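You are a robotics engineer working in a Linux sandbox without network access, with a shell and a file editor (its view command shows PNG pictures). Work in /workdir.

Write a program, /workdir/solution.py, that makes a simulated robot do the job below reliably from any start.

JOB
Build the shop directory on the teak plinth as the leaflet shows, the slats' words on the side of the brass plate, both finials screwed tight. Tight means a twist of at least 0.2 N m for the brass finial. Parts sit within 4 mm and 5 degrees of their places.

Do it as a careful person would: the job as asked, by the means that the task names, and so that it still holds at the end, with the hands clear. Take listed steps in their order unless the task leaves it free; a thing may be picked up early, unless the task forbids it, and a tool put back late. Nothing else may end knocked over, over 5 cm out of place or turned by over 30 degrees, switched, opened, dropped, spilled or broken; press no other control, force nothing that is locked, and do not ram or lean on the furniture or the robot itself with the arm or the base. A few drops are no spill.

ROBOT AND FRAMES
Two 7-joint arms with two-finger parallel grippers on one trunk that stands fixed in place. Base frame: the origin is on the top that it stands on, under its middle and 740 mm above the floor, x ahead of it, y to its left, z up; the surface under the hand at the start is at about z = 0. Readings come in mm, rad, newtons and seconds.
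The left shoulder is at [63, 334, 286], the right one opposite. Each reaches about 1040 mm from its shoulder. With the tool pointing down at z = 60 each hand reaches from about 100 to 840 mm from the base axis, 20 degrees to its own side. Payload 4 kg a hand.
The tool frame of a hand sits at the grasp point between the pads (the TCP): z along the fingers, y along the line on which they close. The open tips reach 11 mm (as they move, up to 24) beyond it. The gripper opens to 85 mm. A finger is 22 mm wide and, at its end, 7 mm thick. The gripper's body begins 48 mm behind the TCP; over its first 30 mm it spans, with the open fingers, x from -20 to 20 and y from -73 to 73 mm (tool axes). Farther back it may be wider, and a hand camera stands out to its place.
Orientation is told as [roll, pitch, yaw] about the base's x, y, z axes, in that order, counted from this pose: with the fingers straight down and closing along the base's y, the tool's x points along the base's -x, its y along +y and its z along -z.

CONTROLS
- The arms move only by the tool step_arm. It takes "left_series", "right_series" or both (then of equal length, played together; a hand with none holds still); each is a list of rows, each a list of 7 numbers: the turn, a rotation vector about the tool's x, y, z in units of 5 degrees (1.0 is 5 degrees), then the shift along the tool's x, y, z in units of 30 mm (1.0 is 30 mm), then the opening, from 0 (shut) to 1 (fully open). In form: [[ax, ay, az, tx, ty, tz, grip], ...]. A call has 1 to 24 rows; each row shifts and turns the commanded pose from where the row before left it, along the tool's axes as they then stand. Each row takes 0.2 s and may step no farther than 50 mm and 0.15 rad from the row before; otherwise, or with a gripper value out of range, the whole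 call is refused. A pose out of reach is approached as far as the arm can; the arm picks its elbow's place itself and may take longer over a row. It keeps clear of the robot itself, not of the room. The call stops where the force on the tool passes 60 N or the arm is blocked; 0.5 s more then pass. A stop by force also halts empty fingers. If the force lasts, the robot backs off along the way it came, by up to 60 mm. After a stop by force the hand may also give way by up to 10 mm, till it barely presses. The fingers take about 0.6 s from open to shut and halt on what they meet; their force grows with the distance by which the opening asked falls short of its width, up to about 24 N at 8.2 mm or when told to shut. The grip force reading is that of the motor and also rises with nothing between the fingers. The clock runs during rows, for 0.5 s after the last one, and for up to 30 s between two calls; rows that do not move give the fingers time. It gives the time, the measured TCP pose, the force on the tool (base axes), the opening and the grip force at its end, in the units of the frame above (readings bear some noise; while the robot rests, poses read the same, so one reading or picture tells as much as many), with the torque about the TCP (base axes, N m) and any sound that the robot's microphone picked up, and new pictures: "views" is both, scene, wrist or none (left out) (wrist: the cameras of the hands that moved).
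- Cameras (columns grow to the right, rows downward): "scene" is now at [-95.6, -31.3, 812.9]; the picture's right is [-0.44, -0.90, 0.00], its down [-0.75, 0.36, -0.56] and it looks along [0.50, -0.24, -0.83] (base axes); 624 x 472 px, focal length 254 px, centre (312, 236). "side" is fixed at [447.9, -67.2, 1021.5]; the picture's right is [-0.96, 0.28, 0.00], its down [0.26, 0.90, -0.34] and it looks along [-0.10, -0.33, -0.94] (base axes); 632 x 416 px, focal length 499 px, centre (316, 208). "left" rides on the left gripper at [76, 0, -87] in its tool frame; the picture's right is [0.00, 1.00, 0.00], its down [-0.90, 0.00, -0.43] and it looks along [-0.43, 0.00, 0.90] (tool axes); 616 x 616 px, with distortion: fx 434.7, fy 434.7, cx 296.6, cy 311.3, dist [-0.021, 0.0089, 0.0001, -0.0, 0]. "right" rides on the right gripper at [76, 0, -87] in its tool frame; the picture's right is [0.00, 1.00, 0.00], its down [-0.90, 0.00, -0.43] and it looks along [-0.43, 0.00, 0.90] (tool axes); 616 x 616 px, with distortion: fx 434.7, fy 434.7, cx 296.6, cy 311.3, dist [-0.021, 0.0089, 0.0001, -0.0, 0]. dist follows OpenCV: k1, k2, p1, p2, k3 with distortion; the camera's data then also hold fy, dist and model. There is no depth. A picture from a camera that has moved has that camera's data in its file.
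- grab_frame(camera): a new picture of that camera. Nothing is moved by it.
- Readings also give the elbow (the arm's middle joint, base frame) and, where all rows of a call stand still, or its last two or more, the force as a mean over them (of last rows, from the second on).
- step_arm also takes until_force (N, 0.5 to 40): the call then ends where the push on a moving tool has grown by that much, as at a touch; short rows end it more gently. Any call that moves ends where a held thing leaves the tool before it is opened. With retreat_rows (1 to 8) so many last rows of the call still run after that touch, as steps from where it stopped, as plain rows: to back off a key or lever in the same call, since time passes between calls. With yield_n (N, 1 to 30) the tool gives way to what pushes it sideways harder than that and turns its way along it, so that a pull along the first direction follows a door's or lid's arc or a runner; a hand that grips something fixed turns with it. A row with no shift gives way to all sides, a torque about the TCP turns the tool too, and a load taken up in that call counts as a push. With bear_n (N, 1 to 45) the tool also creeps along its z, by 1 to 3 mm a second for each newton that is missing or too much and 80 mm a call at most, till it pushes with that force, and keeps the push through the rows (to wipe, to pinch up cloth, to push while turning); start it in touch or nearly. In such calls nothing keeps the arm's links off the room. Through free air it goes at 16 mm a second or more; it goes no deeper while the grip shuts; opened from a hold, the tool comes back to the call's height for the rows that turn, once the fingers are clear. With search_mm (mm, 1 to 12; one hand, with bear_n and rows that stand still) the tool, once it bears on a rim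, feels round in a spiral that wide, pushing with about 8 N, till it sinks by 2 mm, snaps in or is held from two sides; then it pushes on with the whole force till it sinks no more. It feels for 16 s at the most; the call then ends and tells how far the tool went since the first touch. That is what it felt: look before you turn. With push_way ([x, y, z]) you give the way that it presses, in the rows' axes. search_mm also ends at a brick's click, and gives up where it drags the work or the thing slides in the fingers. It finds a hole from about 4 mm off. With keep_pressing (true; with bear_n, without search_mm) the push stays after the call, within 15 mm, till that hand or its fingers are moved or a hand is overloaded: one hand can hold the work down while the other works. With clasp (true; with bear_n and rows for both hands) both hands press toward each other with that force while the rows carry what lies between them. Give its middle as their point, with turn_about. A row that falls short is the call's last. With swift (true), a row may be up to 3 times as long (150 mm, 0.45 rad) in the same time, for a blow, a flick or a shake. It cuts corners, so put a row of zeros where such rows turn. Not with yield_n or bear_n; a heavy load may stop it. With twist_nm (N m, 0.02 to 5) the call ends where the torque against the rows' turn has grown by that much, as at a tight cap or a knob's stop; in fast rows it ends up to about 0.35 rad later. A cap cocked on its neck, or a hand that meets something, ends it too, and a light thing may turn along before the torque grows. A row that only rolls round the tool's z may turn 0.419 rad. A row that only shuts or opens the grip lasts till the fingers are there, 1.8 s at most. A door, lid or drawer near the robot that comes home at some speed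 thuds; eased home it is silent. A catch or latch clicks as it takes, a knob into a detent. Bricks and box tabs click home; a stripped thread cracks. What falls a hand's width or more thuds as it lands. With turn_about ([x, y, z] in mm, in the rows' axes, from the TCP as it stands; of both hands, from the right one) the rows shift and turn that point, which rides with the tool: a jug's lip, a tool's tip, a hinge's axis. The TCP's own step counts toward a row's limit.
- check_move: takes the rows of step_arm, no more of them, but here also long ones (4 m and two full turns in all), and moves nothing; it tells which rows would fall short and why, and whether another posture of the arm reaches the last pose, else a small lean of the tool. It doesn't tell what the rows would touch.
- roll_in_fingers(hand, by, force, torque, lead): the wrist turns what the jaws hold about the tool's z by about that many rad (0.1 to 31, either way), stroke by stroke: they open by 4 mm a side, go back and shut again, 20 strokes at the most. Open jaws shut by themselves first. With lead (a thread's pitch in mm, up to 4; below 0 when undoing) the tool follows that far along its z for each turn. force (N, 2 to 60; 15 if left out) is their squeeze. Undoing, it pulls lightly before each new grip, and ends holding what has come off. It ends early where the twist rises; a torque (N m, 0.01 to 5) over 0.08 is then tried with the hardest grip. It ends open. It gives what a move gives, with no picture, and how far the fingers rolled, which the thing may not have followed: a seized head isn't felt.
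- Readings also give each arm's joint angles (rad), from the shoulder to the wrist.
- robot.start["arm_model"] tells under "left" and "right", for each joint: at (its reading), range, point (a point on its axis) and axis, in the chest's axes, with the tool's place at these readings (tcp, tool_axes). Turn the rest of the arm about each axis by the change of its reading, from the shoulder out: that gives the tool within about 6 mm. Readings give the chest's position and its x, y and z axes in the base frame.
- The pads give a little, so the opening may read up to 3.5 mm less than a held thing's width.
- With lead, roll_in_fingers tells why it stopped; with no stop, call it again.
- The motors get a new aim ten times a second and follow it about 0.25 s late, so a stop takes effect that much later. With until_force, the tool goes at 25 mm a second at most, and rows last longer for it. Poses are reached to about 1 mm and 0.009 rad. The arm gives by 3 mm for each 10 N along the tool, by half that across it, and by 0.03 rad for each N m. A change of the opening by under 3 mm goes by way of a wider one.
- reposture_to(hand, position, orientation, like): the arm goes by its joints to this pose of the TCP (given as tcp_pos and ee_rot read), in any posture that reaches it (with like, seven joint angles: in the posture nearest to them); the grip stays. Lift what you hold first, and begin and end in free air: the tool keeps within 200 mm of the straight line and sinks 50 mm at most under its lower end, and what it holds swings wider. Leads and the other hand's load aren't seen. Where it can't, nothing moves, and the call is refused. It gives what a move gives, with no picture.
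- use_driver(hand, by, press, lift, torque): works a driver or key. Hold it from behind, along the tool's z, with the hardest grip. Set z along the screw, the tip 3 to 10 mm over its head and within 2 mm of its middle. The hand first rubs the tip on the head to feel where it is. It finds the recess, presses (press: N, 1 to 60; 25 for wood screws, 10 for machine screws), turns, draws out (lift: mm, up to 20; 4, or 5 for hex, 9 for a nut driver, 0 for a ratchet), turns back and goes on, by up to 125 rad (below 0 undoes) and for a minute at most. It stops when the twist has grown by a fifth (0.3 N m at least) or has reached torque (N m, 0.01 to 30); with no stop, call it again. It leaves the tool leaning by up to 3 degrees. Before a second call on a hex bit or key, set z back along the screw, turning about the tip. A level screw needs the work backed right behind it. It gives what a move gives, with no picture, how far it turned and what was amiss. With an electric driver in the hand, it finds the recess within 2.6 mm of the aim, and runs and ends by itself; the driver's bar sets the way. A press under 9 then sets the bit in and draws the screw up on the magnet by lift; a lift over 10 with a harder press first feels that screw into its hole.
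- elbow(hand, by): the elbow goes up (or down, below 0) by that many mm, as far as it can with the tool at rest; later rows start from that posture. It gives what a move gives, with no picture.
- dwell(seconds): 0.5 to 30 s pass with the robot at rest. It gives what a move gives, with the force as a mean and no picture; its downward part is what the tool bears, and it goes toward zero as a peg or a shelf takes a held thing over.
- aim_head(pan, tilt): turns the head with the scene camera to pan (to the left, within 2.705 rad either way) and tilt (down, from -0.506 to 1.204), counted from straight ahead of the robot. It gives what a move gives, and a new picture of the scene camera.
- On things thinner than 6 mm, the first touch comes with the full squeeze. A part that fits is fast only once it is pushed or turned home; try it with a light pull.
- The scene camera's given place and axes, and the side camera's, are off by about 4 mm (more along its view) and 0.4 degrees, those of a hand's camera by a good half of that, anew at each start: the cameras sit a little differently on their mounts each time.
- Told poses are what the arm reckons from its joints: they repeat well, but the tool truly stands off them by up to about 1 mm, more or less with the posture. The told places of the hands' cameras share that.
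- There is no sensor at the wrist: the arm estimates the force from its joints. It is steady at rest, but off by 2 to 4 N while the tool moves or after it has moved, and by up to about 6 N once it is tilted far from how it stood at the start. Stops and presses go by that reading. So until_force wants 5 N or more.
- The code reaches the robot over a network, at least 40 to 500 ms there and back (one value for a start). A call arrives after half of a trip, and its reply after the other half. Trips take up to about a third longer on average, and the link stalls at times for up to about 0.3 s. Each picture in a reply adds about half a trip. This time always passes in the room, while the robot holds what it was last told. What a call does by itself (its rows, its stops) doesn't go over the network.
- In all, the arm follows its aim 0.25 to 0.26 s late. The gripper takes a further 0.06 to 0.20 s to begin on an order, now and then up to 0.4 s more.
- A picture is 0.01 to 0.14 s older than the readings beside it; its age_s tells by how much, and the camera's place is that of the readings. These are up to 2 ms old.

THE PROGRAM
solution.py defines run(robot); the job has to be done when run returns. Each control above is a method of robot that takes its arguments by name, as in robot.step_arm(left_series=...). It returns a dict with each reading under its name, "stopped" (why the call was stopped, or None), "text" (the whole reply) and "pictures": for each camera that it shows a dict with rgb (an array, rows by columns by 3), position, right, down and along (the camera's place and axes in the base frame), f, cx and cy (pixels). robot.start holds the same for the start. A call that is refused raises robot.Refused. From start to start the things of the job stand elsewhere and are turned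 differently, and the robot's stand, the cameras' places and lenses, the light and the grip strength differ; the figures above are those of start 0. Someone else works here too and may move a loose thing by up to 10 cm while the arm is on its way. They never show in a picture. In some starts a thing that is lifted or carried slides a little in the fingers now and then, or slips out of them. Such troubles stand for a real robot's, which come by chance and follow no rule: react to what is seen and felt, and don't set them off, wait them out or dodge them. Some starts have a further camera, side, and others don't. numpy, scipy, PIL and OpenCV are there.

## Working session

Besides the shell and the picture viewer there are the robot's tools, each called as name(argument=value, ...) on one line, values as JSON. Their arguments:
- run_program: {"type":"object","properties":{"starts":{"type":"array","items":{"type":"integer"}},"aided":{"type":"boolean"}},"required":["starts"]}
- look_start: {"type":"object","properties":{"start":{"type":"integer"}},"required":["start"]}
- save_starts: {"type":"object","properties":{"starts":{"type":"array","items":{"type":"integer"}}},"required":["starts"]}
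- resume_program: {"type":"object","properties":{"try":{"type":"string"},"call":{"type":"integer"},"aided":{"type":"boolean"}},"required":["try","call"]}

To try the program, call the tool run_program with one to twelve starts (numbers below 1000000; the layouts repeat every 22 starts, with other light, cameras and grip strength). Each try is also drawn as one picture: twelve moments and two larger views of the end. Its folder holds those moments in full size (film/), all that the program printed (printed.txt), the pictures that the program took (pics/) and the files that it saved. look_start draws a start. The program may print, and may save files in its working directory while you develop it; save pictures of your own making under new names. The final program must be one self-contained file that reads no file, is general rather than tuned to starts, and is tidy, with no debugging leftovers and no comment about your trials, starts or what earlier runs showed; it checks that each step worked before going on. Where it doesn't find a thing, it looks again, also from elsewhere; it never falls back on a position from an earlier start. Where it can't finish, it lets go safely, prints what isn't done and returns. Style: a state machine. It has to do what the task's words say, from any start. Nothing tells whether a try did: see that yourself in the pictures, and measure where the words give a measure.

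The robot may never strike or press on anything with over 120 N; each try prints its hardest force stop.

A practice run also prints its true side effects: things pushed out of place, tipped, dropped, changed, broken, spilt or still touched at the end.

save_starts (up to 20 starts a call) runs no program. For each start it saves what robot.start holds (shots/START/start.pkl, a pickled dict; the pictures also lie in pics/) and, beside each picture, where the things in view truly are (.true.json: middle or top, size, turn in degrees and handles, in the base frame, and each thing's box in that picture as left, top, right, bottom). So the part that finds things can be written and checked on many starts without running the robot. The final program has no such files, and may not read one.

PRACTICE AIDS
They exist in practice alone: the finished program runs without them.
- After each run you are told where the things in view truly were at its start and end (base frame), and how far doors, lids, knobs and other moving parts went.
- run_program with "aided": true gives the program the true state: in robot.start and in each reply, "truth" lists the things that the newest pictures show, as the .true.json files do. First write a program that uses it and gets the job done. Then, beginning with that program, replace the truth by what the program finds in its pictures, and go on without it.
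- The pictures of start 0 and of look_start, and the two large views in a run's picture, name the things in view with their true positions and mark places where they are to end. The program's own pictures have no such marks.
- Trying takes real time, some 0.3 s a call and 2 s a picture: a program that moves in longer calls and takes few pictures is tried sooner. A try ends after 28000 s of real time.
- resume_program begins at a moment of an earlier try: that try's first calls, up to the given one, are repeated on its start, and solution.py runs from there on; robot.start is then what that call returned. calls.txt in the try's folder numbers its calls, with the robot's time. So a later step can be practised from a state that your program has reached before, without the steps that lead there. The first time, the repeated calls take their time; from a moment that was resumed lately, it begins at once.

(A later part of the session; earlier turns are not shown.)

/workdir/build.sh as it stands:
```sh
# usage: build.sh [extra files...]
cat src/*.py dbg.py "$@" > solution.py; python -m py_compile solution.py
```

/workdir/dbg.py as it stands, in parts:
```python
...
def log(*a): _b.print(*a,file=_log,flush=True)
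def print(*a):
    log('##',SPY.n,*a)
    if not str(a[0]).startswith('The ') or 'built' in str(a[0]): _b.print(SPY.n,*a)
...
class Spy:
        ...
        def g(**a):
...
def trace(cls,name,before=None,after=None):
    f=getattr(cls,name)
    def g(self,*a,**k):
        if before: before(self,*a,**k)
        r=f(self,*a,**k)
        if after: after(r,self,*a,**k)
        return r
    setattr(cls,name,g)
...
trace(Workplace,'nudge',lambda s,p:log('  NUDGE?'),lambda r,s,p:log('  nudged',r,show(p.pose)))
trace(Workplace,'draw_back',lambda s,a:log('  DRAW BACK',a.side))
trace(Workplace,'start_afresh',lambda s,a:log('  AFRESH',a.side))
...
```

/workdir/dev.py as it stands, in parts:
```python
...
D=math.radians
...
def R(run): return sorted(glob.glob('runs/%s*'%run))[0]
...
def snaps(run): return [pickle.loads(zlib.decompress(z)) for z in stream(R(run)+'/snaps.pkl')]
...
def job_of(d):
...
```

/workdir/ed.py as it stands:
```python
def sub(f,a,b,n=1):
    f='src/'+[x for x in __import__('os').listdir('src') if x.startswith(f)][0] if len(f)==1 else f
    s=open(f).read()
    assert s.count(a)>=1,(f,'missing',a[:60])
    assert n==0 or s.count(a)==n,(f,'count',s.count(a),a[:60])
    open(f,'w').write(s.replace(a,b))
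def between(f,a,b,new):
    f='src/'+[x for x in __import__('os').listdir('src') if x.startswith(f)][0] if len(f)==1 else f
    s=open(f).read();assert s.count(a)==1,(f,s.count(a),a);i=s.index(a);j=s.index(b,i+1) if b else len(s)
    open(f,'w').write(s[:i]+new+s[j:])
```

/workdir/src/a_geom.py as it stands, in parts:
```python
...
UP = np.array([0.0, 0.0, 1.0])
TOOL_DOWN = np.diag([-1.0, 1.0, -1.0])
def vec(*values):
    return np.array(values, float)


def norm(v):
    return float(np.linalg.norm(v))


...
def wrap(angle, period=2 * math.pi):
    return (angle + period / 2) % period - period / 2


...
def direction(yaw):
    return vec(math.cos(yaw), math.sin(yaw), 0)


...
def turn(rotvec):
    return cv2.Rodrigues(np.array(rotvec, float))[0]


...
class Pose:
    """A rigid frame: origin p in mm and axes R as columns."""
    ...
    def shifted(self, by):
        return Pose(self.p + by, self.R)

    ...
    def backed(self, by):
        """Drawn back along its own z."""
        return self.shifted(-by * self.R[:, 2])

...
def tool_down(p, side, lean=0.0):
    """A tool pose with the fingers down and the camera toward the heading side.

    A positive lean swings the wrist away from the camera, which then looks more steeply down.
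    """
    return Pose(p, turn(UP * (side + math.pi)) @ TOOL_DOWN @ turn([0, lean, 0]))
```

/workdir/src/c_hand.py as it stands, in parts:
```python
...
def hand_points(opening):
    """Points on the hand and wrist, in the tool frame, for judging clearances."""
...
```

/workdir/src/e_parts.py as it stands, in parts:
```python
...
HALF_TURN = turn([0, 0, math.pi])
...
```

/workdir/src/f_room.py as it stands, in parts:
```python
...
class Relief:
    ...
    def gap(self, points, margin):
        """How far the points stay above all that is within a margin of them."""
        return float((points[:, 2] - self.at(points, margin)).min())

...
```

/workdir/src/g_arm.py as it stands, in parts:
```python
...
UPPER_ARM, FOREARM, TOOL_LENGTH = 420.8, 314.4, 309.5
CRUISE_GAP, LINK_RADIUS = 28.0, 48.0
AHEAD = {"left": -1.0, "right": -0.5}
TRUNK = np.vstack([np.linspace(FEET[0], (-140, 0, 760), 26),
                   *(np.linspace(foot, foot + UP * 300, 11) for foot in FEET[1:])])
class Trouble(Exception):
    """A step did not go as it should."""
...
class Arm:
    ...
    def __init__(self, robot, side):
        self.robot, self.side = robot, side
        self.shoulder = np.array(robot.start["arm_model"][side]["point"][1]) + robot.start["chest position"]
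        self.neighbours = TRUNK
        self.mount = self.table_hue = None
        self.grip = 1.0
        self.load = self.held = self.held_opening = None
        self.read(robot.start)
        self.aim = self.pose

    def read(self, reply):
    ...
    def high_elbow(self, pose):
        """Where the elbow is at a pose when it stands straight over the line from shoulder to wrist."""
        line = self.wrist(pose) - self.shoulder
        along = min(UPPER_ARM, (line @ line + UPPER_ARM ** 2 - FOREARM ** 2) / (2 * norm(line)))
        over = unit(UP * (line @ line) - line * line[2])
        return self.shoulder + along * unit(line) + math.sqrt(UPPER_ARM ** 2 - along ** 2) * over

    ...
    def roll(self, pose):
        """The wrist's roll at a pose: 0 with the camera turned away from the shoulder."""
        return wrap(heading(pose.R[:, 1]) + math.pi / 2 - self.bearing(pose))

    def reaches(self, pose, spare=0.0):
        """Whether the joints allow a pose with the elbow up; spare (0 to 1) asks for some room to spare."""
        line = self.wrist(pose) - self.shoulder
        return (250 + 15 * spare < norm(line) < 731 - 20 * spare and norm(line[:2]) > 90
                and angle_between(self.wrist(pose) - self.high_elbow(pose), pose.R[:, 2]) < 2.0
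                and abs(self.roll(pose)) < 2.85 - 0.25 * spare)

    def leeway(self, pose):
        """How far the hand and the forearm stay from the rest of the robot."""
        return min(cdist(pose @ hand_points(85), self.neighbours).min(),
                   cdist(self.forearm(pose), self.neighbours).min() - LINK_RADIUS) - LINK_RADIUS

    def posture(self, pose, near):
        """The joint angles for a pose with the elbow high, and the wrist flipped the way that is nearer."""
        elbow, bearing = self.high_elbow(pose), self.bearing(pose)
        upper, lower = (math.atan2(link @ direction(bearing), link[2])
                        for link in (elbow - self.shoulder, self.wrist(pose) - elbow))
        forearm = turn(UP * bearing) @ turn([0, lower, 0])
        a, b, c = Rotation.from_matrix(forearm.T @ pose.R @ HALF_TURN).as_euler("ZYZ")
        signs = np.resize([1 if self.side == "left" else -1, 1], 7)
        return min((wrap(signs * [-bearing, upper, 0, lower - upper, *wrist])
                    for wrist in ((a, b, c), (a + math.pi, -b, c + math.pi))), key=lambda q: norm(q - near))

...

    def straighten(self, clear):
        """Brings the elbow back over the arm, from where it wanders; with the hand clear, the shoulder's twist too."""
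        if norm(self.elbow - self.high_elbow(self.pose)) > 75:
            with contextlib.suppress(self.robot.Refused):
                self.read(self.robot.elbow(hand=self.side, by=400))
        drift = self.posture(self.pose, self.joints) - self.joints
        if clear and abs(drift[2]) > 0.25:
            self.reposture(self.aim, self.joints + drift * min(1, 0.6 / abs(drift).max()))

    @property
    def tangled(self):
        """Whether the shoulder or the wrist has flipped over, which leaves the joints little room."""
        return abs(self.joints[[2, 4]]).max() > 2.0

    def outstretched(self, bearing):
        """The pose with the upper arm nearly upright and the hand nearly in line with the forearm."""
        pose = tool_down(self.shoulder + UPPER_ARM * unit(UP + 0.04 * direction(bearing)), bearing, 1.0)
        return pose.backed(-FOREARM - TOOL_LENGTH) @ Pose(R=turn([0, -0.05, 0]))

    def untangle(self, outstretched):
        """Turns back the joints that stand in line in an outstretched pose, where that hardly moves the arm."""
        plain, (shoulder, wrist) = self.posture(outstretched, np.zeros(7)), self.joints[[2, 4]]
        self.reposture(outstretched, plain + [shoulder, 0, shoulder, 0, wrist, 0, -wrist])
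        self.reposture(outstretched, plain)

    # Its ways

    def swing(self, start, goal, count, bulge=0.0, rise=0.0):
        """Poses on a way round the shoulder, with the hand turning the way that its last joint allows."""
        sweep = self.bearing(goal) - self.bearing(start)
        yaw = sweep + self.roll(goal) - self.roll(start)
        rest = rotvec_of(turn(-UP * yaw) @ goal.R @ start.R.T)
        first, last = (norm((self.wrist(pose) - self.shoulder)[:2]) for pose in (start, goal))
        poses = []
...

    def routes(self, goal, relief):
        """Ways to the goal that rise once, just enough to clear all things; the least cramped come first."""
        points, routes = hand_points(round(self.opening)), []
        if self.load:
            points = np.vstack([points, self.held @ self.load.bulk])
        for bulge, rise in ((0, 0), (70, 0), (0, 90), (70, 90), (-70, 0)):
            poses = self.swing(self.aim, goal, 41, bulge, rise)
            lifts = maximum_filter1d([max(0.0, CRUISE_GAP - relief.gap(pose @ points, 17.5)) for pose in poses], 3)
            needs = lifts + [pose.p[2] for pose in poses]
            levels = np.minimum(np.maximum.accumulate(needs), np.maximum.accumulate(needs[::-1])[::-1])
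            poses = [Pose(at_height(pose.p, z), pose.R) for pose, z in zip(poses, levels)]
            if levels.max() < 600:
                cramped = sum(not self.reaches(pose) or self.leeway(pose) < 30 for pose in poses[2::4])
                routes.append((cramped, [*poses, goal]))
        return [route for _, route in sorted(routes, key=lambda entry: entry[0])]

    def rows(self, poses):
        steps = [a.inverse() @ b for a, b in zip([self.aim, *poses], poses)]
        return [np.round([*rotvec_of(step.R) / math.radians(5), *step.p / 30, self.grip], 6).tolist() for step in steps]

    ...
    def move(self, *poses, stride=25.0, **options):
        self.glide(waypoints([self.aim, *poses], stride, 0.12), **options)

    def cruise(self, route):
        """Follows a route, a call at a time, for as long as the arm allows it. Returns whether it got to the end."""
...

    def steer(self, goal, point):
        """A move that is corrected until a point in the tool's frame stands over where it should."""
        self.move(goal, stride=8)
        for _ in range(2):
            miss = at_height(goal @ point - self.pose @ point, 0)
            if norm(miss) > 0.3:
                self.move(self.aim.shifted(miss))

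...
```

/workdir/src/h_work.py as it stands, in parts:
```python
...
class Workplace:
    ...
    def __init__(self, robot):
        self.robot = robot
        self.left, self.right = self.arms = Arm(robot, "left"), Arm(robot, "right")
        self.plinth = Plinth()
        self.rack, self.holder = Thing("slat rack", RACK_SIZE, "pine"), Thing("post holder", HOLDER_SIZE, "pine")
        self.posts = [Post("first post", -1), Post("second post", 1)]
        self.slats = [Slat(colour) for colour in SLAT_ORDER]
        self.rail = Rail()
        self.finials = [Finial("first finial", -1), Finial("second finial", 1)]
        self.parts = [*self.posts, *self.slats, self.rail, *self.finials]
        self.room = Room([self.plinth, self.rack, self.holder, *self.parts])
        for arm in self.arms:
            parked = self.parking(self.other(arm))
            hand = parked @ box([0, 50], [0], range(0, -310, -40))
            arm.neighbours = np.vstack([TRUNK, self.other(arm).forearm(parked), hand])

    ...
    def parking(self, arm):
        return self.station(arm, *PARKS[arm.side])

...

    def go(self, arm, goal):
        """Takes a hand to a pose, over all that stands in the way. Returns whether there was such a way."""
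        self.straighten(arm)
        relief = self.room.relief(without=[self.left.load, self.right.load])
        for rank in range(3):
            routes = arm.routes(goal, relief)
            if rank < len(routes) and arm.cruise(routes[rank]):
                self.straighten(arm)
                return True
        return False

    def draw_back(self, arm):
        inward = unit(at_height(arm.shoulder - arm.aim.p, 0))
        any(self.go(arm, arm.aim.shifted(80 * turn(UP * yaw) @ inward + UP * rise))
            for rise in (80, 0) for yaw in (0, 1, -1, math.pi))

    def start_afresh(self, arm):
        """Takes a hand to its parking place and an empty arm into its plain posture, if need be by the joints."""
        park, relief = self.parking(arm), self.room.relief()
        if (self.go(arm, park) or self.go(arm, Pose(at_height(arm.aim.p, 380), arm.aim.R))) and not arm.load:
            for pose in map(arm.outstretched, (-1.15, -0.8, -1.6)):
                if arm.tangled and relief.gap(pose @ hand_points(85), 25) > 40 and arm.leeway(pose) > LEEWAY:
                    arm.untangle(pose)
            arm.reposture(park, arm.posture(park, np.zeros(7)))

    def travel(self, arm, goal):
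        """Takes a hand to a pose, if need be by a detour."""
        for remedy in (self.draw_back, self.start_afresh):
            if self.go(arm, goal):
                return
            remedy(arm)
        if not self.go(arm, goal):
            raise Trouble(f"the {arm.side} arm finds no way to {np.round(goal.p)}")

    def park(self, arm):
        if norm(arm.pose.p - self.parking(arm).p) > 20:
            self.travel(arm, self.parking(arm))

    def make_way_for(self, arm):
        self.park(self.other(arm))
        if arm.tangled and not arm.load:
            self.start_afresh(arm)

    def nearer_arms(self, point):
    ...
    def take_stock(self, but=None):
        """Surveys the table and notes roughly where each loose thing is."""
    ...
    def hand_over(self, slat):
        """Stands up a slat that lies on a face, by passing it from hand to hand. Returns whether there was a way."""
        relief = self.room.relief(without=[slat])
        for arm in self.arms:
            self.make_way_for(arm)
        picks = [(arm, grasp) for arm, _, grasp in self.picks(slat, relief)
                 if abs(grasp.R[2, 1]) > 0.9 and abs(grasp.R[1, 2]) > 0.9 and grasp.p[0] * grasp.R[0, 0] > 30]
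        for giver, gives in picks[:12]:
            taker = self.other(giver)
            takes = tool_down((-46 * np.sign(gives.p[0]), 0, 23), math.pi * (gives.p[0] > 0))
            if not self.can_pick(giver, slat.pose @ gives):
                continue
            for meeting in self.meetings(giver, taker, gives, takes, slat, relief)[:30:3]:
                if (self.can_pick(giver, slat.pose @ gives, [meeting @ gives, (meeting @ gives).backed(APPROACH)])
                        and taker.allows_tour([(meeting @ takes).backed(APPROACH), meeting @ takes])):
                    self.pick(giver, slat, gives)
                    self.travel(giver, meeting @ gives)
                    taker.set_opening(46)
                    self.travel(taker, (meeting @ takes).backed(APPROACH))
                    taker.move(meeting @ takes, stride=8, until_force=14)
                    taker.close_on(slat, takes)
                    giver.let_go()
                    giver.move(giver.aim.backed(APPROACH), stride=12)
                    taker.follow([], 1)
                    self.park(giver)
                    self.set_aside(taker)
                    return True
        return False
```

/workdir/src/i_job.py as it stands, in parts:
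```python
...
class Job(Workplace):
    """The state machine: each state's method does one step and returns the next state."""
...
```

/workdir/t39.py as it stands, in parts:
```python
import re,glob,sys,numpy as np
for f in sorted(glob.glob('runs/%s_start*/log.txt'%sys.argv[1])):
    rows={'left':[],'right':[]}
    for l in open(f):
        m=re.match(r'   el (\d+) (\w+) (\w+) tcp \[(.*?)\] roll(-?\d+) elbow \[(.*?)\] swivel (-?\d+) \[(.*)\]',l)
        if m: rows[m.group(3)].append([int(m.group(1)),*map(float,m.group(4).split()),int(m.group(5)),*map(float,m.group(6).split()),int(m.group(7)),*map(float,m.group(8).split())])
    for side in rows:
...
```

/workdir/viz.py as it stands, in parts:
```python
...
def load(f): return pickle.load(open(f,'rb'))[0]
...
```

run_program(starts=[30,1,9])

```text
start 30: the program ran to its end; ended at 88 s after 41 calls; force stops 0; side effects: none; picture: runs/023_start30/film.png
truly, at the start (base frame, mm): teak plinth middle [354.0, -377.0, 20.0], turned -38.0 degrees; top rail middle [413.0, -608.0, 7.0], turned -34.0 degrees; grooved post middle [595.0, -533.0, 112.0], turned -62.0 degrees; grooved post middle [633.0, -603.0, 112.0], turned -62.0 degrees; name slat middle [147.0, -94.0, 21.0], turned -39.0 degrees; name slat middle [94.0, -159.0, 21.0], turned -39.0 degrees; name slat middle [227.0, 4.0, 21.0], turned -39.0 degrees; name slat middle [174.0, -61.0, 21.0], turned -39.0 degrees; name slat middle [121.0, -126.0, 21.0], turned -39.0 degrees; name slat middle [200.0, -29.0, 21.0], turned -39.0 degrees; brass finial middle [469.0, -527.0, 12.0], turned -26.0 degrees; brass finial middle [543.0, -630.0, 12.0], turned -65.0 degrees; directory leaflet middle [518.0, -173.0, 133.0], turned -60.0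 degrees; post holder middle [614.0, -568.0, 16.0], turned -62.0 degrees
truly, at the end (base frame, mm): teak plinth middle [354.0, -377.0, 20.0], turned -38.0 degrees; top rail middle [413.0, -608.0, 7.0], turned -34.0 degrees; grooved post middle [595.0, -533.0, 112.0], turned -62.0 degrees; grooved post middle [633.0, -603.0, 112.0], turned -62.0 degrees; name slat middle [147.0, -94.0, 21.0], turned -39.0 degrees; name slat middle [94.0, -159.0, 21.0], turned -39.0 degrees; name slat middle [227.0, 4.0, 21.0], turned -39.0 degrees; name slat middle [174.0, -61.0, 21.0], turned -39.0 degrees; name slat middle [121.0, -126.0, 21.0], turned -39.0 degrees; name slat middle [200.0, -29.0, 21.0], turned -39.0 degrees; brass finial middle [469.0, -527.0, 12.0], turned -26.0 degrees; brass finial middle [543.0, -630.0, 12.0], turned -65.0 degrees; slat holder middle [161.0, -78.0, 9.0], turned -39.0 degrees; post holder middle [614.0, -568.0, 16.0], turned -62.0 degrees
34 RESULT left -2.6 2.6 False [ 17.  35. -93. 118. 102.  62. -78.]
.load:
        ~~~~~~~^^^^^^^^^^^
  File "solution.py", line 1540, in go
    if rank < len(routes) and arm.cruise(routes[rank]):
                              ~~~~~~~~~~^^^^^^^^^^^^^^
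  File "solution.py", line 1392, in cruise
    self.glide(leg)
    ~~~~~~~~~~^^^^^
  File "solution.py", line 1378, in glide
    raise Trouble(f"the {self.side} arm did not get where it should ({stopped or 'it fell short'})")
<run_path>.Trouble: the left arm did not get where it should (stopped in row 5 (left hand): the arm was blocked (upper arm on something outside); the commanded pose is now the measured one)

start 1: the program ran to its end; ended at 210 s after 71 calls; force stops 0; side effects: none; picture: runs/023_start1/film.png
truly, at the start (base frame, mm): teak plinth middle [134.0, -537.0, 20.0], turned -80.0 degrees; top rail middle [3.0, -676.0, 7.0], turned -86.0 degrees; grooved post middle [232.0, -792.0, 112.0], turned -63.0 degrees; grooved post middle [268.0, -864.0, 112.0], turned -63.0 degrees; name slat middle [36.0, -180.0, 21.0], turned -104.0 degrees; name slat middle [-46.0, -160.0, 21.0], turned -104.0 degrees; name slat middle [158.0, -210.0, 21.0], turned -104.0 degrees; name slat middle [77.0, -190.0, 21.0], turned -104.0 degrees; name slat middle [-5.0, -170.0, 21.0], turned -104.0 degrees; name slat middle [117.0, -200.0, 21.0], turned -104.0 degrees; brass finial middle [115.0, -727.0, 12.0], turned -124.0 degrees; brass finial middle [93.0, -818.0, 12.0], turned -101.0 degrees; directory leaflet middle [378.0, -506.0, 133.0], turned -84.0 degrees; reflective tape roll middle [510.0, -20.0, 13.0], turned -90.0 degrees
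truly, at the end (base frame, mm): teak plinth middle [134.0, -537.0, 20.0], turned -80.0 degrees; top rail middle [3.0, -676.0, 7.0], turned -86.0 degrees; grooved post middle [232.0, -792.0, 112.0], turned -63.0 degrees; grooved post middle [268.0, -864.0, 112.0], turned -63.0 degrees; name slat middle [36.0, -180.0, 21.0], turned -104.0 degrees; name slat middle [-46.0, -160.0, 21.0], turned -104.0 degrees; name slat middle [158.0, -210.0, 21.0], turned -104.0 degrees; name slat middle [77.0, -190.0, 21.0], turned -104.0 degrees; name slat middle [-5.0, -170.0, 21.0], turned -104.0 degrees; name slat middle [117.0, -200.0, 21.0], turned -104.0 degrees; brass finial middle [115.0, -727.0, 12.0], turned -124.0 degrees; brass finial middle [93.0, -818.0, 12.0], turned -101.0 degrees; directory leaflet middle [378.0, -506.0, 133.0], turned -84.0 degrees; post holder middle [250.0, -828.0, 16.0], turned -63.0 degrees
43 RESULT left -2.7 -2.7 False [ 47. -21.  -0.  92.   0. 108.   3.]
54 RESULT left 0 2.7 False [ 48. -21.   0.  92.   0. 109.   3.]
62 RESULT right 2.6 0 False [-45.  16.   1.  74.  -0.  90.   1.]
71 RESULT right 2.6 0 False [-45.  16.   2.  74.  -1.  90.   2.]

start 9: the program ran to its end; ended at 75 s after 39 calls; force stops 0; side effects: none; picture: runs/023_start9/film.png
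truly, at the start (base frame, mm): teak plinth middle [315.0, -363.0, 20.0], turned -16.0 degrees; top rail middle [509.0, -632.0, 7.0], turned -32.0 degrees; grooved post middle [604.0, -456.0, 112.0], turned -73.0 degrees; grooved post middle [628.0, -532.0, 112.0], turned -73.0 degrees; name slat middle [163.0, -67.0, 21.0], turned -39.0 degrees; name slat middle [110.0, -132.0, 21.0], turned -39.0 degrees; name slat middle [243.0, 30.0, 21.0], turned -39.0 degrees; name slat middle [190.0, -35.0, 21.0], turned -39.0 degrees; name slat middle [137.0, -100.0, 21.0], turned -39.0 degrees; name slat middle [217.0, -2.0, 21.0], turned -39.0 degrees; brass finial middle [363.0, -567.0, 12.0], turned -39.0 degrees; brass finial middle [600.0, -616.0, 12.0], turned -38.0 degrees; directory leaflet middle [498.0, -162.0, 133.0], turned -40.0 degrees; post holder middle [616.0, -494.0, 16.0], turned -73.0 degrees
truly, at the end (base frame, mm): teak plinth middle [315.0, -363.0, 20.0], turned -16.0 degrees; top rail middle [509.0, -632.0, 7.0], turned -32.0 degrees; grooved post middle [604.0, -456.0, 112.0], turned -73.0 degrees; grooved post middle [628.0, -532.0, 112.0], turned -73.0 degrees; name slat middle [163.0, -67.0, 21.0], turned -39.0 degrees; name slat middle [110.0, -132.0, 21.0], turned -39.0 degrees; name slat middle [243.0, 30.0, 21.0], turned -39.0 degrees; name slat middle [190.0, -35.0, 21.0], turned -39.0 degrees; name slat middle [137.0, -100.0, 21.0], turned -39.0 degrees; name slat middle [217.0, -2.0, 21.0], turned -39.0 degrees; brass finial middle [363.0, -567.0, 12.0], turned -39.0 degrees; brass finial middle [600.0, -616.0, 12.0], turned -38.0 degrees; directory leaflet middle [498.0, -162.0, 133.0], turned -40.0 degrees; slat holder middle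 [177.0, -51.0, 9.0], turned -39.0 degrees
p, 380), arm.aim.R))) and not arm.load:
        ~~~~~~~^^^^^^^^^^^
  File "solution.py", line 1540, in go
    if rank < len(routes) and arm.cruise(routes[rank]):
                              ~~~~~~~~~~^^^^^^^^^^^^^^
  File "solution.py", line 1392, in cruise
    self.glide(leg)
    ~~~~~~~~~~^^^^^
  File "solution.py", line 1378, in glide
    raise Trouble(f"the {self.side} arm did not get where it should ({stopped or 'it fell short'})")
<run_path>.Trouble: the left arm did not get where it should (stopped in row 4 (left hand): the arm was blocked; the commanded pose is now the measured one)
```

```bash
cd /workdir; for s in 30 9 1; do echo == $s; grep -A200 TANGLE runs/023_start$s/log.txt | grep -v "^  File\|^    " | cut -c1-230 | head -50; done
```

```text
== 30
TANGLE left -2.6 2.6
   TEXT 33 the left upper arm leant on something, up to 38 N
   TEXT 33 stopped (left hand): the arm was blocked (upper arm on something outside); the commanded pose is now the measured one
   el 33 repo left tcp [ 259. -176.  353.] roll13 elbow [288. 270. 635.] swivel 45 [ 18.  35. -92. 119. 101.  63. -77.]
   STOP 33 stopped (left hand): the arm was blocked (upper arm on something outside); the commanded p
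  now [ 18.  35. -92. 119. 101.  63. -77.]
   TEXT 34 the left upper arm leant on something, up to 70 N
   TEXT 34 stopped (left hand): the arm was blocked (upper arm on something outside); the commanded pose is now the measured one
   el 34 repo left tcp [ 250. -181.  360.] roll13 elbow [287. 271. 635.] swivel 45 [ 17.  35. -93. 118. 102.  62. -78.]
   STOP 34 stopped (left hand): the arm was blocked (upper arm on something outside); the commanded p
  tangled False [ 17.  35. -93. 118. 102.  62. -78.]
## 34 RESULT left -2.6 2.6 False [ 17.  35. -93. 118. 102.  62. -78.]
   TEXT 35 the left upper arm leant on something, up to 22 N
   el 35 repo left tcp [ 284. -160.  369.] roll0 elbow [ 73. 319. 706.] swivel 1 [ 57.   2.  -8. 118.  -3.   6.   4.]
TANGLE left -2.7 -2.7
   el 36 repo left tcp [ 285. -160.  369.] roll-1 elbow [ 39. 302. 705.] swivel -7 [ -81.   -4. -138.  122. -121.   10.  123.]
  now [ -81.   -4. -138.  122. -121.   10.  123.]
   TEXT 37 the left upper arm leant on something, up to 66 N
   TEXT 37 stopped (left hand): the arm was blocked (upper arm on something outside); the commanded pose is now the measured one
   el 37 repo left tcp [285. -76. 384.] roll6 elbow [176. 358. 689.] swivel 25 [  -8.   17.  -90.   96. -148.  -59.  149.]
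   STOP 37 stopped (left hand): the arm was blocked (upper arm on something outside); the commanded p
  tangled True [  -8.   17.  -90.   96. -148.  -59.  149.]
  AFRESH left
   TEXT 38 left hand out of reach, approached as far as the arm can: row 1
   el 38 elbo left tcp [285. -76. 384.] roll6 elbow [103. 340. 704.] swivel 8 [  -0.    7.  -69.   97. -166.  -54.  165.]
   el 39 repo left tcp [285. -76. 384.] roll6 elbow [ 77. 329. 706.] swivel 2 [  26.    3.  -39.   97. -173.  -53.  171.]
   TEXT 41 the left upper arm leant on something, up to 31 N
   el 41 step left tcp [262.  15. 411.] roll5 elbow [136. 411. 692.] swivel 22 [ -39.   16. -117.   96. -157.  -72.  156.]
   STOP 41 stopped in row 5 (left hand): the arm was blocked (upper arm on something outside); the co
Traceback (most recent call last):
<run_path>.Trouble: the left arm did not get where it should (stopped in row 5 (left hand): the arm was blocked (upper arm on something outside); the commanded pose is now the measured one)

== 9
TANGLE left -2.7 -2.7
   el 34 repo left tcp [ 285. -160.  369.] roll-0 elbow [ 37. 300. 705.] swivel -7 [ -78.   -4. -136.  123. -124.   10.  126.]
  now [ -78.   -4. -136.  123. -124.   10.  126.]
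   TEXT 35 the left upper arm leant on something, up to 71 N
   TEXT 35 stopped (left hand): the arm was blocked (upper arm on something outside); the commanded pose is now the measured one
   el 35 repo left tcp [283. -76. 384.] roll6 elbow [181. 356. 688.] swivel 26 [  -7.   18.  -89.   96. -147.  -60.  149.]
   STOP 35 stopped (left hand): the arm was blocked (upper arm on something outside); the commanded p
  tangled True [  -7.   18.  -89.   96. -147.  -60.  149.]
  AFRESH left
   TEXT 36 left hand out of reach, approached as far as the arm can: row 1
   el 36 elbo left tcp [283. -76. 384.] roll6 elbow [113. 341. 703.] swivel 10 [  -1.    8.  -73.   96. -164.  -55.  163.]
   el 37 repo left tcp [283. -76. 384.] roll6 elbow [ 81. 328. 706.] swivel 3 [  24.    3.  -41.   96. -173.  -54.  171.]
   TEXT 39 the left upper arm leant on something, up to 25 N
   el 39 step left tcp [276. -48. 393.] roll6 elbow [174. 375. 689.] swivel 26 [ -16.   18.  -99.   96. -149.  -64.  150.]
   STOP 39 stopped in row 4 (left hand): the arm was blocked; the commanded pose is now the measured 
Traceback (most recent call last):
<run_path>.Trouble: the left arm did not get where it should (stopped in row 4 (left hand): the arm was blocked; the commanded pose is now the measured one)

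== 1
TANGLE left -2.7 -2.7
   el 33 repo left tcp [ 285. -160.  370.] roll-0 elbow [ 39. 302. 705.] swivel -7 [ -81.   -4. -139.  122. -122.   10.  125.]
  now [ -81.   -4. -139.  122. -122.   10.  125.]
   el 34 repo left tcp [242. -46. 330.] roll0 elbow [248. 294. 661.] swivel 37 [  14.   28.  -78.   89. -150.  -80.  152.]
  tangled True [  14.   28.  -78.   89. -150.  -80.  152.]
  AFRESH left
   TEXT 35 left hand out of reach, approached as far as the arm can: row 1
   el 35 elbo left tcp [241. -46. 330.] roll0 elbow [136. 276. 696.] swivel 9 [  39.   13.  -32.   90. -172.  -74.  173.]
   el 36 repo left tcp [242. -46. 330.] roll0 elbow [132. 275. 697.] swivel 8 [  41.   13.  -29.   90. -173.  -73.  174.]
   el 38 step left tcp [160. 219. 470.] roll-0 elbow [221. 494. 639.] swivel 61 [ -41.   34. -147.   92. -160. -116.  129.]
   TEXT 39 left hand out of reach, approached as far as the arm can: row 1
   el 39 elbo left tcp [161. 219. 470.] roll-0 elbow [ 37. 489. 675.] swivel 18 [ -92.   23. -158.   92. -171. -109.  166.]
   el 40 repo left tcp [160. 219. 470.] roll-0 elbow [150. 509. 656.] swivel 45 [ -58.   29. -148.   92. -164. -113.  143.]
   el 41 repo left tcp [ 285. -161.  370.] roll0 elbow [-68. 216. 670.] swivel -34 [-45. -23. -85. 116. -84.  34.  77.]
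   el 42 repo left tcp [ 285. -161.  369.] roll0 elbow [ 74. 319. 706.] swivel 1 [ 55.   3. -10. 118.  -6.   6.   7.]
   el 43 repo left tcp [160. 219. 470.] roll0 elbow [-38. 444. 679.] swivel -2 [ 47. -21.  -0.  92.   0. 108.   3.]
## 43 RESULT left -2.7 -2.7 False [ 47. -21.  -0.  92.   0. 108.   3.]
   el 44 repo left tcp [ 285. -160.  369.] roll0 elbow [ 74. 319. 706.] swivel 1 [ 56.   2.  -9. 117.  -4.   6.   5.]
TANGLE left 0 2.7
   el 45 repo left tcp [ 285. -160.  369.] roll-0 elbow [ 88. 326. 706.] swivel 4 [  23.    4.  -43.  122.  158.    6. -156.]
  now [  23.    4.  -43.  122.  158.    6. -156.]
   el 46 repo left tcp [242. -47. 330.] roll-0 elbow [ 80. 252. 699.] swivel -5 [  80.   11.   19.   91.  176.  -73. -175.]
  tangled True [  80.   11.   19.   91.  176.  -73. -175.]
  AFRESH left
   el 47 repo left tcp [242. -47. 330.] roll-0 elbow [ 80. 252. 699.] swivel -5 [  80.   11.   19.   91.  176.  -73. -175.]
   el 49 step left tcp [160. 219. 470.] roll0 elbow [-123.  200.  642.] swivel -63 [ 149.   32.  157.   93.  167. -116. -125.]
   TEXT 50 left hand out of reach, approached as far as the arm can: row 1
   el 50 elbo left tcp [160. 219. 470.] roll-0 elbow [-126.  273.  659.] swivel -46 [ 168.   27.  160.   93.  170. -112. -139.]
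   el 51 repo left tcp [160. 219. 470.] roll-0 elbow [-118.  180.  637.] swivel -67 [ 144.   33.  157.   93.  166. -117. -120.]
   el 52 repo left tcp [ 285. -161.  369.] roll-0 elbow [-123.  118.  600.] swivel -60 [ 134.   41.  113.  119.   89.  -59. -103.]
   el 53 repo left tcp [ 285. -160.  370.] roll0 elbow [ 75. 320. 706.] swivel 1 [ 52.   3. -14. 118.  -1.   5.   2.]
   el 54 repo left tcp [160. 219. 470.] roll0 elbow [-37. 445. 679.] swivel -1 [ 48. -21.   0.  92.   0. 109.   3.]
## 54 RESULT left 0 2.7 False [ 48. -21.   0.  92.   0. 109.   3.]
   el 55 repo right tcp [ 281. -830.  369.] roll-0 elbow [  66. -352.  706.] swivel -0 [-62.   3.   5. 117.  -7.   6.   7.]
TANGLE right 2.6 0
   el 56 repo right tcp [ 280. -830.  370.] roll0 elbow [  69. -350.  706.] swivel 0 [-51.   3.  16. 123.  18.  -6. -18.]
  now [-51.   3.  16. 123.  18.  -6. -18.]
   el 57 repo right tcp [ 382. -605.  329.] roll-0 elbow [ 122. -386.  699.] swivel 0 [126. -11. 168.  90.   2.  73.   2.]
  tangled True [126. -11. 168.  90.   2.  73.   2.]
  AFRESH right
   el 58 repo right tcp [ 381. -605.  330.] roll0 elbow [  86. -437.  692.] swivel -14 [ 96. -16. 127.  91.  14.  74. -10.]
   el 60 step right tcp [ 364. -639.  380.] roll-0 elbow [  96. -475.  679.] swivel -20 [ 98. -21. 128.  75.  17.  92. -13.]
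   el 61 repo right tcp [ 364. -640.  380.] roll0 elbow [  73. -524.  659.] swivel -35 [ 90. -28. 108.  75.  27.  95. -22.]
   el 62 repo right tcp [ 364. -639.  380.] roll0 elbow [ 140. -418.  689.] swivel -0 [-45.  16.   1.  74.  -0.  90.   1.]
## 62 RESULT right 2.6 0 False [-45.  16.   1.  74.  -0.  90.   1.]
   el 63 repo right tcp [ 280. -830.  369.] roll0 elbow [  65. -352.  706.] swivel -0 [-62.   3.   5. 117.  -9.   6.   9.]
TANGLE right 2.6 0
   el 64 repo right tcp [ 281. -830.  369.] roll-0 elbow [  69. -350.  706.] swivel 0 [-51.   3.  16. 123.  16.  -6. -15.]
  now [-51.   3.  16. 123.  16.  -6. -15.]
   el 65 repo right tcp [ 382. -605.  329.] roll-0 elbow [ 119. -389.  699.] swivel -1 [123. -11. 164.  90.   3.  73.   1.]
```

```bash
cd /workdir && cut -c1-110 runs/023_start1/calls.txt | sed -n '28,75p'; python t39.py 022 2>&1 | tail -30; grep -c "leant" runs/02[12]*/log.txt
```

```text
28 37.9 s step_arm
29 38.0 s grab_frame
30 38.9 s check_move
31 42.1 s step_arm
32 50.6 s reposture_to
33 57.6 s reposture_to
34 62.9 s reposture_to
35 65.3 s elbow
36 66.1 s reposture_to
37 66.2 s check_move
38 71.4 s step_arm
39 73.9 s elbow
40 76.2 s reposture_to
41 84.3 s reposture_to
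42 89.7 s reposture_to
43 95.6 s reposture_to
44 101.5 s reposture_to
45 110.7 s reposture_to
46 115.5 s reposture_to
47 116.2 s reposture_to
48 116.3 s check_move
49 122.0 s step_arm
50 123.5 s elbow
51 125.3 s reposture_to
52 129.9 s reposture_to
53 136.9 s reposture_to
54 142.8 s reposture_to
55 147.8 s reposture_to
56 154.6 s reposture_to
57 163.2 s reposture_to
58 165.7 s reposture_to
59 165.8 s check_move
60 167.0 s step_arm
61 168.7 s reposture_to
62 175.4 s reposture_to
63 180.4 s reposture_to
64 187.2 s reposture_to
65 195.7 s reposture_to
66 198.5 s reposture_to
67 198.6 s check_move
68 199.7 s step_arm
69 201.0 s elbow
70 203.1 s reposture_to
71 209.8 s reposture_to
022_start0 left 69 max along 342 at 207 sw 11 max x 244 swivel -26..14 |j5|>90: 0 [] j6<15: 0 []
022_start0 right 955 max along 211 at 582 sw 121 max x 420 swivel -25..121 |j5|>90: 0 [] j6<15: 4 [333. 334. 437. 438.]
022_start1 left 117 max along 351 at 145 sw 13 max x 277 swivel -30..35 |j5|>90: 0 [] j6<15: 10 [149. 151. 152. 153.]
022_start1 right 737 max along 153 at 1112 sw 97 max x 428 swivel -25..121 |j5|>90: 0 [] j6<15: 4 [337. 338. 567. 568.]
022_start11 left 68 max along 346 at 239 sw 12 max x 210 swivel -19..15 |j5|>90: 0 [] j6<15: 0 []
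022_start11 right 522 max along 202 at 961 sw 106 max x 403 swivel -28..106 |j5|>90: 0 [] j6<15: 2 [354. 355.]
022_start14 left 77 max along 356 at 300 sw 14 max x 188 swivel -10..19 |j5|>90: 0 [] j6<15: 0 []
022_start14 right 126 max along -39 at 79 sw 8 max x 164 swivel -27..8 |j5|>90: 0 [] j6<15: 0 []
022_start2 left 71 max along 337 at 252 sw 10 max x 223 swivel -27..13 |j5|>90: 0 [] j6<15: 0 []
022_start2 right 686 max along 203 at 587 sw 118 max x 421 swivel -52..129 |j5|>90: 62 [1318.] j6<15: 73 [179. 180. 289. 290.]
022_start21 left 51 max along 340 at 193 sw 11 max x 223 swivel -8..12 |j5|>90: 0 [] j6<15: 0 []
022_start21 right 517 max along 206 at 539 sw 121 max x 405 swivel -27..121 |j5|>90: 0 [] j6<15: 4 [154. 155. 319. 320.]
022_start28 left 65 max along 343 at 217 sw 11 max x 235 swivel -20..13 |j5|>90: 0 [] j6<15: 0 []
022_start28 right 621 max along 197 at 575 sw 117 max x 429 swivel -27..117 |j5|>90: 0 [] j6<15: 4 [356. 357. 471. 472.]
022_start30 left 222 max along 383 at 279 sw 11 max x 356 swivel -67..15 |j5|>90: 168 [613.] j6<15: 175 [598. 599. 600. 601.]
022_start30 right 406 max along 117 at 533 sw -7 max x 377 swivel -28..33 |j5|>90: 0 [] j6<15: 4 [456. 457. 647. 648.]
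022_start37 left 64 max along 350 at 215 sw 13 max x 279 swivel -12..17 |j5|>90: 0 [] j6<15: 0 []
022_start37 right 501 max along 212 at 591 sw 107 max x 379 swivel -27..120 |j5|>90: 0 [] j6<15: 4 [235. 237. 334. 335.]
022_start43 left 67 max along 348 at 226 sw 12 max x 225 swivel -12..12 |j5|>90: 0 [] j6<15: 0 []
022_start43 right 606 max along 206 at 575 sw 120 max x 405 swivel -24..137 |j5|>90: 0 [] j6<15: 2 [356. 357.]
022_start5 left 82 max along 346 at 219 sw 12 max x 236 swivel -22..17 |j5|>90: 0 [] j6<15: 0 []
022_start5 right 580 max along 182 at 1097 sw 105 max x 433 swivel -25..115 |j5|>90: 0 [] j6<15: 8 [182. 183. 265. 266.]
022_start9 left 60 max along 338 at 1085 sw 7 max x 238 swivel -25..11 |j5|>90: 0 [] j6<15: 0 []
022_start9 right 631 max along 206 at 730 sw 108 max x 471 swivel -81..135 |j5|>90: 17 [1032.] j6<15: 11 [ 251. 1023. 1024. 1025.]
runs/021_start0/log.txt:0
runs/021_start1/log.txt:0
runs/021_start2/log.txt:0
runs/021_start28/log.txt:0
runs/021_start30/log.txt:0
runs/021_start32/log.txt:0
runs/021_start37/log.txt:1
runs/021_start38/log.txt:0
runs/021_start4/log.txt:0
runs/021_start40/log.txt:0
runs/021_start43/log.txt:0
runs/021_start9/log.txt:0
runs/022_start0/log.txt:0
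runs/022_start1/log.txt:0
runs/022_start11/log.txt:0
runs/022_start14/log.txt:0
runs/022_start2/log.txt:0
runs/022_start21/log.txt:0
runs/022_start28/log.txt:0
runs/022_start30/log.txt:9
runs/022_start37/log.txt:0
runs/022_start43/log.txt:0
runs/022_start5/log.txt:0
runs/022_start9/log.txt:0
```

```bash
cd /workdir && python - <<'P'
from ed import *
between('g','    @property\n    def tangled','    # Its ways','')
between('g','    def posture(self','    def straighten','''    def posture(self, pose, near=np.zeros(7)):
        """The joint angles for a pose with the elbow high, and the wrist flipped the way that is nearer."""
        elbow, bearing = self.high_elbow(pose), self.bearing(pose)
        upper, lower = (math.atan2(link @ direction(bearing), link[2])
                        for link in (elbow - self.shoulder, self.wrist(pose) - elbow))
        forearm = turn(UP * bearing) @ turn([0, lower, 0])
        a, b, c = Rotation.from_matrix(forearm.T @ pose.R @ HALF_TURN).as_euler("ZYZ")
        return min((wrap(self.signs * [bearing, upper, 0, lower - upper, *wrist])
                    for wrist in ((a, b, c), (a + math.pi, -b, c + math.pi))), key=lambda q: norm(q - near))

    def pose_at(self, joints):
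        """The tool's pose at given joint angles."""
        pose = Pose(self.shoulder)
        for index, (angle, link) in enumerate(zip(self.signs * joints, (0, 0, UPPER_ARM, 0, FOREARM, 0, TOOL_LENGTH))):
            pose = pose @ Pose(UP * link, turn(angle * (np.eye(3)[1] if index % 2 else UP)))
        return pose @ Pose(R=HALF_TURN)

    def plain(self, pose):
        """Whether the wrist is bent well forward at a pose, so that straight moves near it cannot flip it."""
        twist, bend = self.posture(pose)[4:6]
        return bend * math.cos(twist) > 0.2 and abs(twist) < 1.0

    def reposture(self, pose, like):
        """Goes to a pose by the joints. Returns whether the robot saw a way."""
        try:
            stopped = self.read(self.robot.reposture_to(
                hand=self.side, position=pose.p.tolist(), like=like.tolist(),
                orientation=Rotation.from_matrix(pose.R @ TOOL_DOWN).as_euler("xyz").tolist()))
        except self.robot.Refused:
            return False
        self.aim = self.pose if stopped else pose
        if stopped:
            raise Trouble(f"the {self.side} arm did not get where it should ({stopped})")
        return True

''')
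sub('g','''        self.neighbours = TRUNK
''','''        self.signs = vec(-1, 1, 1, 1, 1, 1, 1) * np.resize([1 if side == "left" else -1, 1], 7)
        self.neighbours = TRUNK
''')
sub('g','''        if clear and abs(drift[2]) > 0.25:
            self.reposture(self.aim, self.joints + drift * min(1, 0.6 / abs(drift).max()))
''','''        if clear and 0.25 < abs(drift[2]) < 1.3:
            self.reposture(self.aim, self.joints + drift * min(1, 0.6 / abs(drift).max()))
''')
sub('g','''    def routes(self, goal, relief):
        """Ways to the goal that rise once, just enough to clear all things; the least cramped come first."""
        points, routes = hand_points(round(self.opening)), []
        if self.load:
            points = np.vstack([points, self.held @ self.load.bulk])
''','''    def outline(self):
        """Points on the hand and on its load, in the tool's frame."""
        return np.vstack([hand_points(round(self.opening)), *([self.held @ self.load.bulk] if self.load else [])])

    def routes(self, goal, relief):
        """Ways to the goal that rise once, just enough to clear all things; the least cramped come first."""
        points, routes = self.outline(), []
''')
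sub('g','''    def rows(self, poses):''','''    def hop_ends(self, goal, relief):
        """The lowest poses over the hand and over the goal between which the joints can turn evenly, or None."""
        points, here = self.outline(), self.posture(self.aim, self.joints)

        def clear(pose):
            return relief.gap(pose @ points, 25) > CRUISE_GAP and self.leeway(pose) > min(15, self.leeway(self.aim))

        starts, ends = ([pose for pose in (base.shifted(UP * lift) for lift in HOP_LIFTS)
                         if clear(pose) and (pose.p[2] == base.p[2] or self.reaches(pose))] for base in (self.aim, goal))
        for start, end in sorted(itertools.product(starts, ends), key=lambda pair: pair[0].p[2] + pair[1].p[2]):
            way = np.linspace(self.joints + self.posture(start, here) - here, self.posture(end), 30)
            if all(clear(self.pose_at(joints)) for joints in way[1:-1]):
                return start, end
        return None

    def rows(self, poses):''')
sub('g','CRUISE_GAP, LINK_RADIUS = 28.0, 48.0\n','CRUISE_GAP, LINK_RADIUS = 28.0, 48.0\nHOP_LIFTS = (0, 20, 45, 80, 125, 180, 250, 330)\n')
sub('g','''    def steer(self, goal''','''    def hop(self, goal, relief):
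        """Goes up, across by the joints and down to the goal, ending in the plain posture. Returns whether it could.

        Unlike straight moves, this neither swings the elbow out nor flips the shoulder or the wrist.
        """
        for _ in range(3):
            start, end = self.hop_ends(goal, relief) or (None, None)
            if start is None:
                return False
            if start.p[2] > self.aim.p[2]:
                self.move(start)
                continue
            target = self.posture(end)
            stages = np.linspace(self.joints, target, 2 + int(abs(target - self.joints)[:6].max() / 1.2))[1:-1]
            if not (all(self.reposture(self.pose_at(joints), joints) for joints in stages)
                    and self.reposture(end, target)):
                return False
            if end.p[2] > goal.p[2]:
                self.move(goal)
            return True
        return False

    def steer(self, goal''')
between('h','    def go(self','    def draw_back','''    def go(self, arm, goal):
        """Takes a hand to a pose, over all that stands in the way. Returns whether there was such a way.

        The left arm, whose elbow is near the wall, travels by its joints.
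        """
        self.straighten(arm)
        relief = self.room.relief(without=[arm.load])
        plain = arm.plain(arm.aim) and arm.plain(goal) and abs(arm.joints[[2, 4]]).max() < 1.3
        if (arm is self.left or not plain) and arm.hop(goal, relief):
            return True
        for rank in range(3 * (arm is self.right)):
            routes = arm.routes(goal, relief)
            if rank < len(routes) and arm.cruise(routes[rank]):
                self.straighten(arm)
                return True
        return False

''')
between('h','    def start_afresh(self','    def travel(self','''    def start_afresh(self, arm):
        """Takes a hand to its parking place, if it can by the joints."""
        if not arm.hop(self.parking(arm), self.room.relief(without=[arm.load])):
            self.go(arm, self.parking(arm))

''')
sub('h','''        if arm.tangled and not arm.load:
            self.start_afresh(arm)
''','')
sub('h','''        for arm in self.arms:
            self.make_way_for(arm)
        picks = [''','''        picks = [''')
P
cat > t42.py <<'P'
# FK check and hop planning over the travels found in logs
from dev import *
for run in sys.argv[1:]:
    S=snaps(run);job=job_of(S[2]);errs=[]
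    for l in open(R(run)+'/log.txt'):
        m=re.match(r'   el (\d+) (\w+) (\w+) tcp \[(.*?)\] roll(-?\d+) elbow .* swivel (-?\d+) \[(.*)\]',l)
        if m:
            arm=job.left if m.group(3)=='left' else job.right
            q=np.radians(np.array(m.group(7).split(),float));P=arm.pose_at(q);errs.append((norm(P.p-np.array(m.group(4).split(),float)),abs(wrap(arm.roll(P)-D(int(m.group(5)))))))
    print(run,np.percentile(errs,[50,95,100],axis=0).T)
P
python t42.py 022_start30 022_start1
```

```text
022_start30 [[ 7.84 13.69 34.36]
 [ 0.02  0.06  0.1 ]]
022_start1 [[ 9.66 18.74 19.75]
 [ 0.03  0.06  0.09]]
```

```bash
cd /workdir && python - <<'P'
from ed import *
sub('h','for rank in range(3 * (arm is self.right)):','for rank in range(3):')
sub('dbg.py',"trace(Workplace,'draw_back'","trace(Arm,'hop',after=lambda r,a,g,rel:log('   hop',SPY.n,a.side,r,g.p,'lean%.0f'%math.degrees(g.lean)))\ntrace(Workplace,'draw_back'")
P
cat > ex_hop.py <<'P'
def _ex(job):
    job.take_stock();job.stock_taken=True
    rng=np.random.default_rng(int(abs(job.room.bound).sum()))
    for arm in job.arms:
      job.make_way_for(arm);rel=job.room.relief();n=0
      while n<(12 if arm is job.left else 8):
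        p=vec(rng.uniform(100,500),rng.uniform(-300,150) if arm is job.left else rng.uniform(-650,0),rng.uniform(60,220))
        G=tool_down(p,rng.uniform(-3.2,3.2),rng.choice([0,0.4,-0.4,0.8,-0.8,0.9,-0.9]))
        if not(arm.reaches(G) and arm.reaches(G.backed(-30)) and arm.leeway(G)>40 and rel.gap(G@hand_points(85),17.5)>5 and rel.gap(G.backed(-30)@hand_points(85),17.5)>5): continue
        n+=1;log('GOAL',arm.side,G.p,np.degrees(arm.posture(G)).round(),arm.plain(G))
        try:
            t=SPY.last['time_s'];c=time.process_time();ok=job.go(arm,G);log('  ->',ok,'dt %.1f cpu %.1f'%(SPY.last['time_s']-t,time.process_time()-c),np.degrees(arm.joints).round())
            if ok: arm.move(G.backed(-30),G,stride=12)
        except Trouble as e: print('TROUBLE',e)
      job.park(arm)
def run(robot):
    global SPY,JOB
    SPY=Spy(robot);JOB=Job(SPY);JOB.state=''
    try: _ex(JOB)
    except Exception: log(traceback.format_exc());_b.print(traceback.format_exc()[-600:])
P
sh build.sh ex_hop.py
```

```text
(no output)
```

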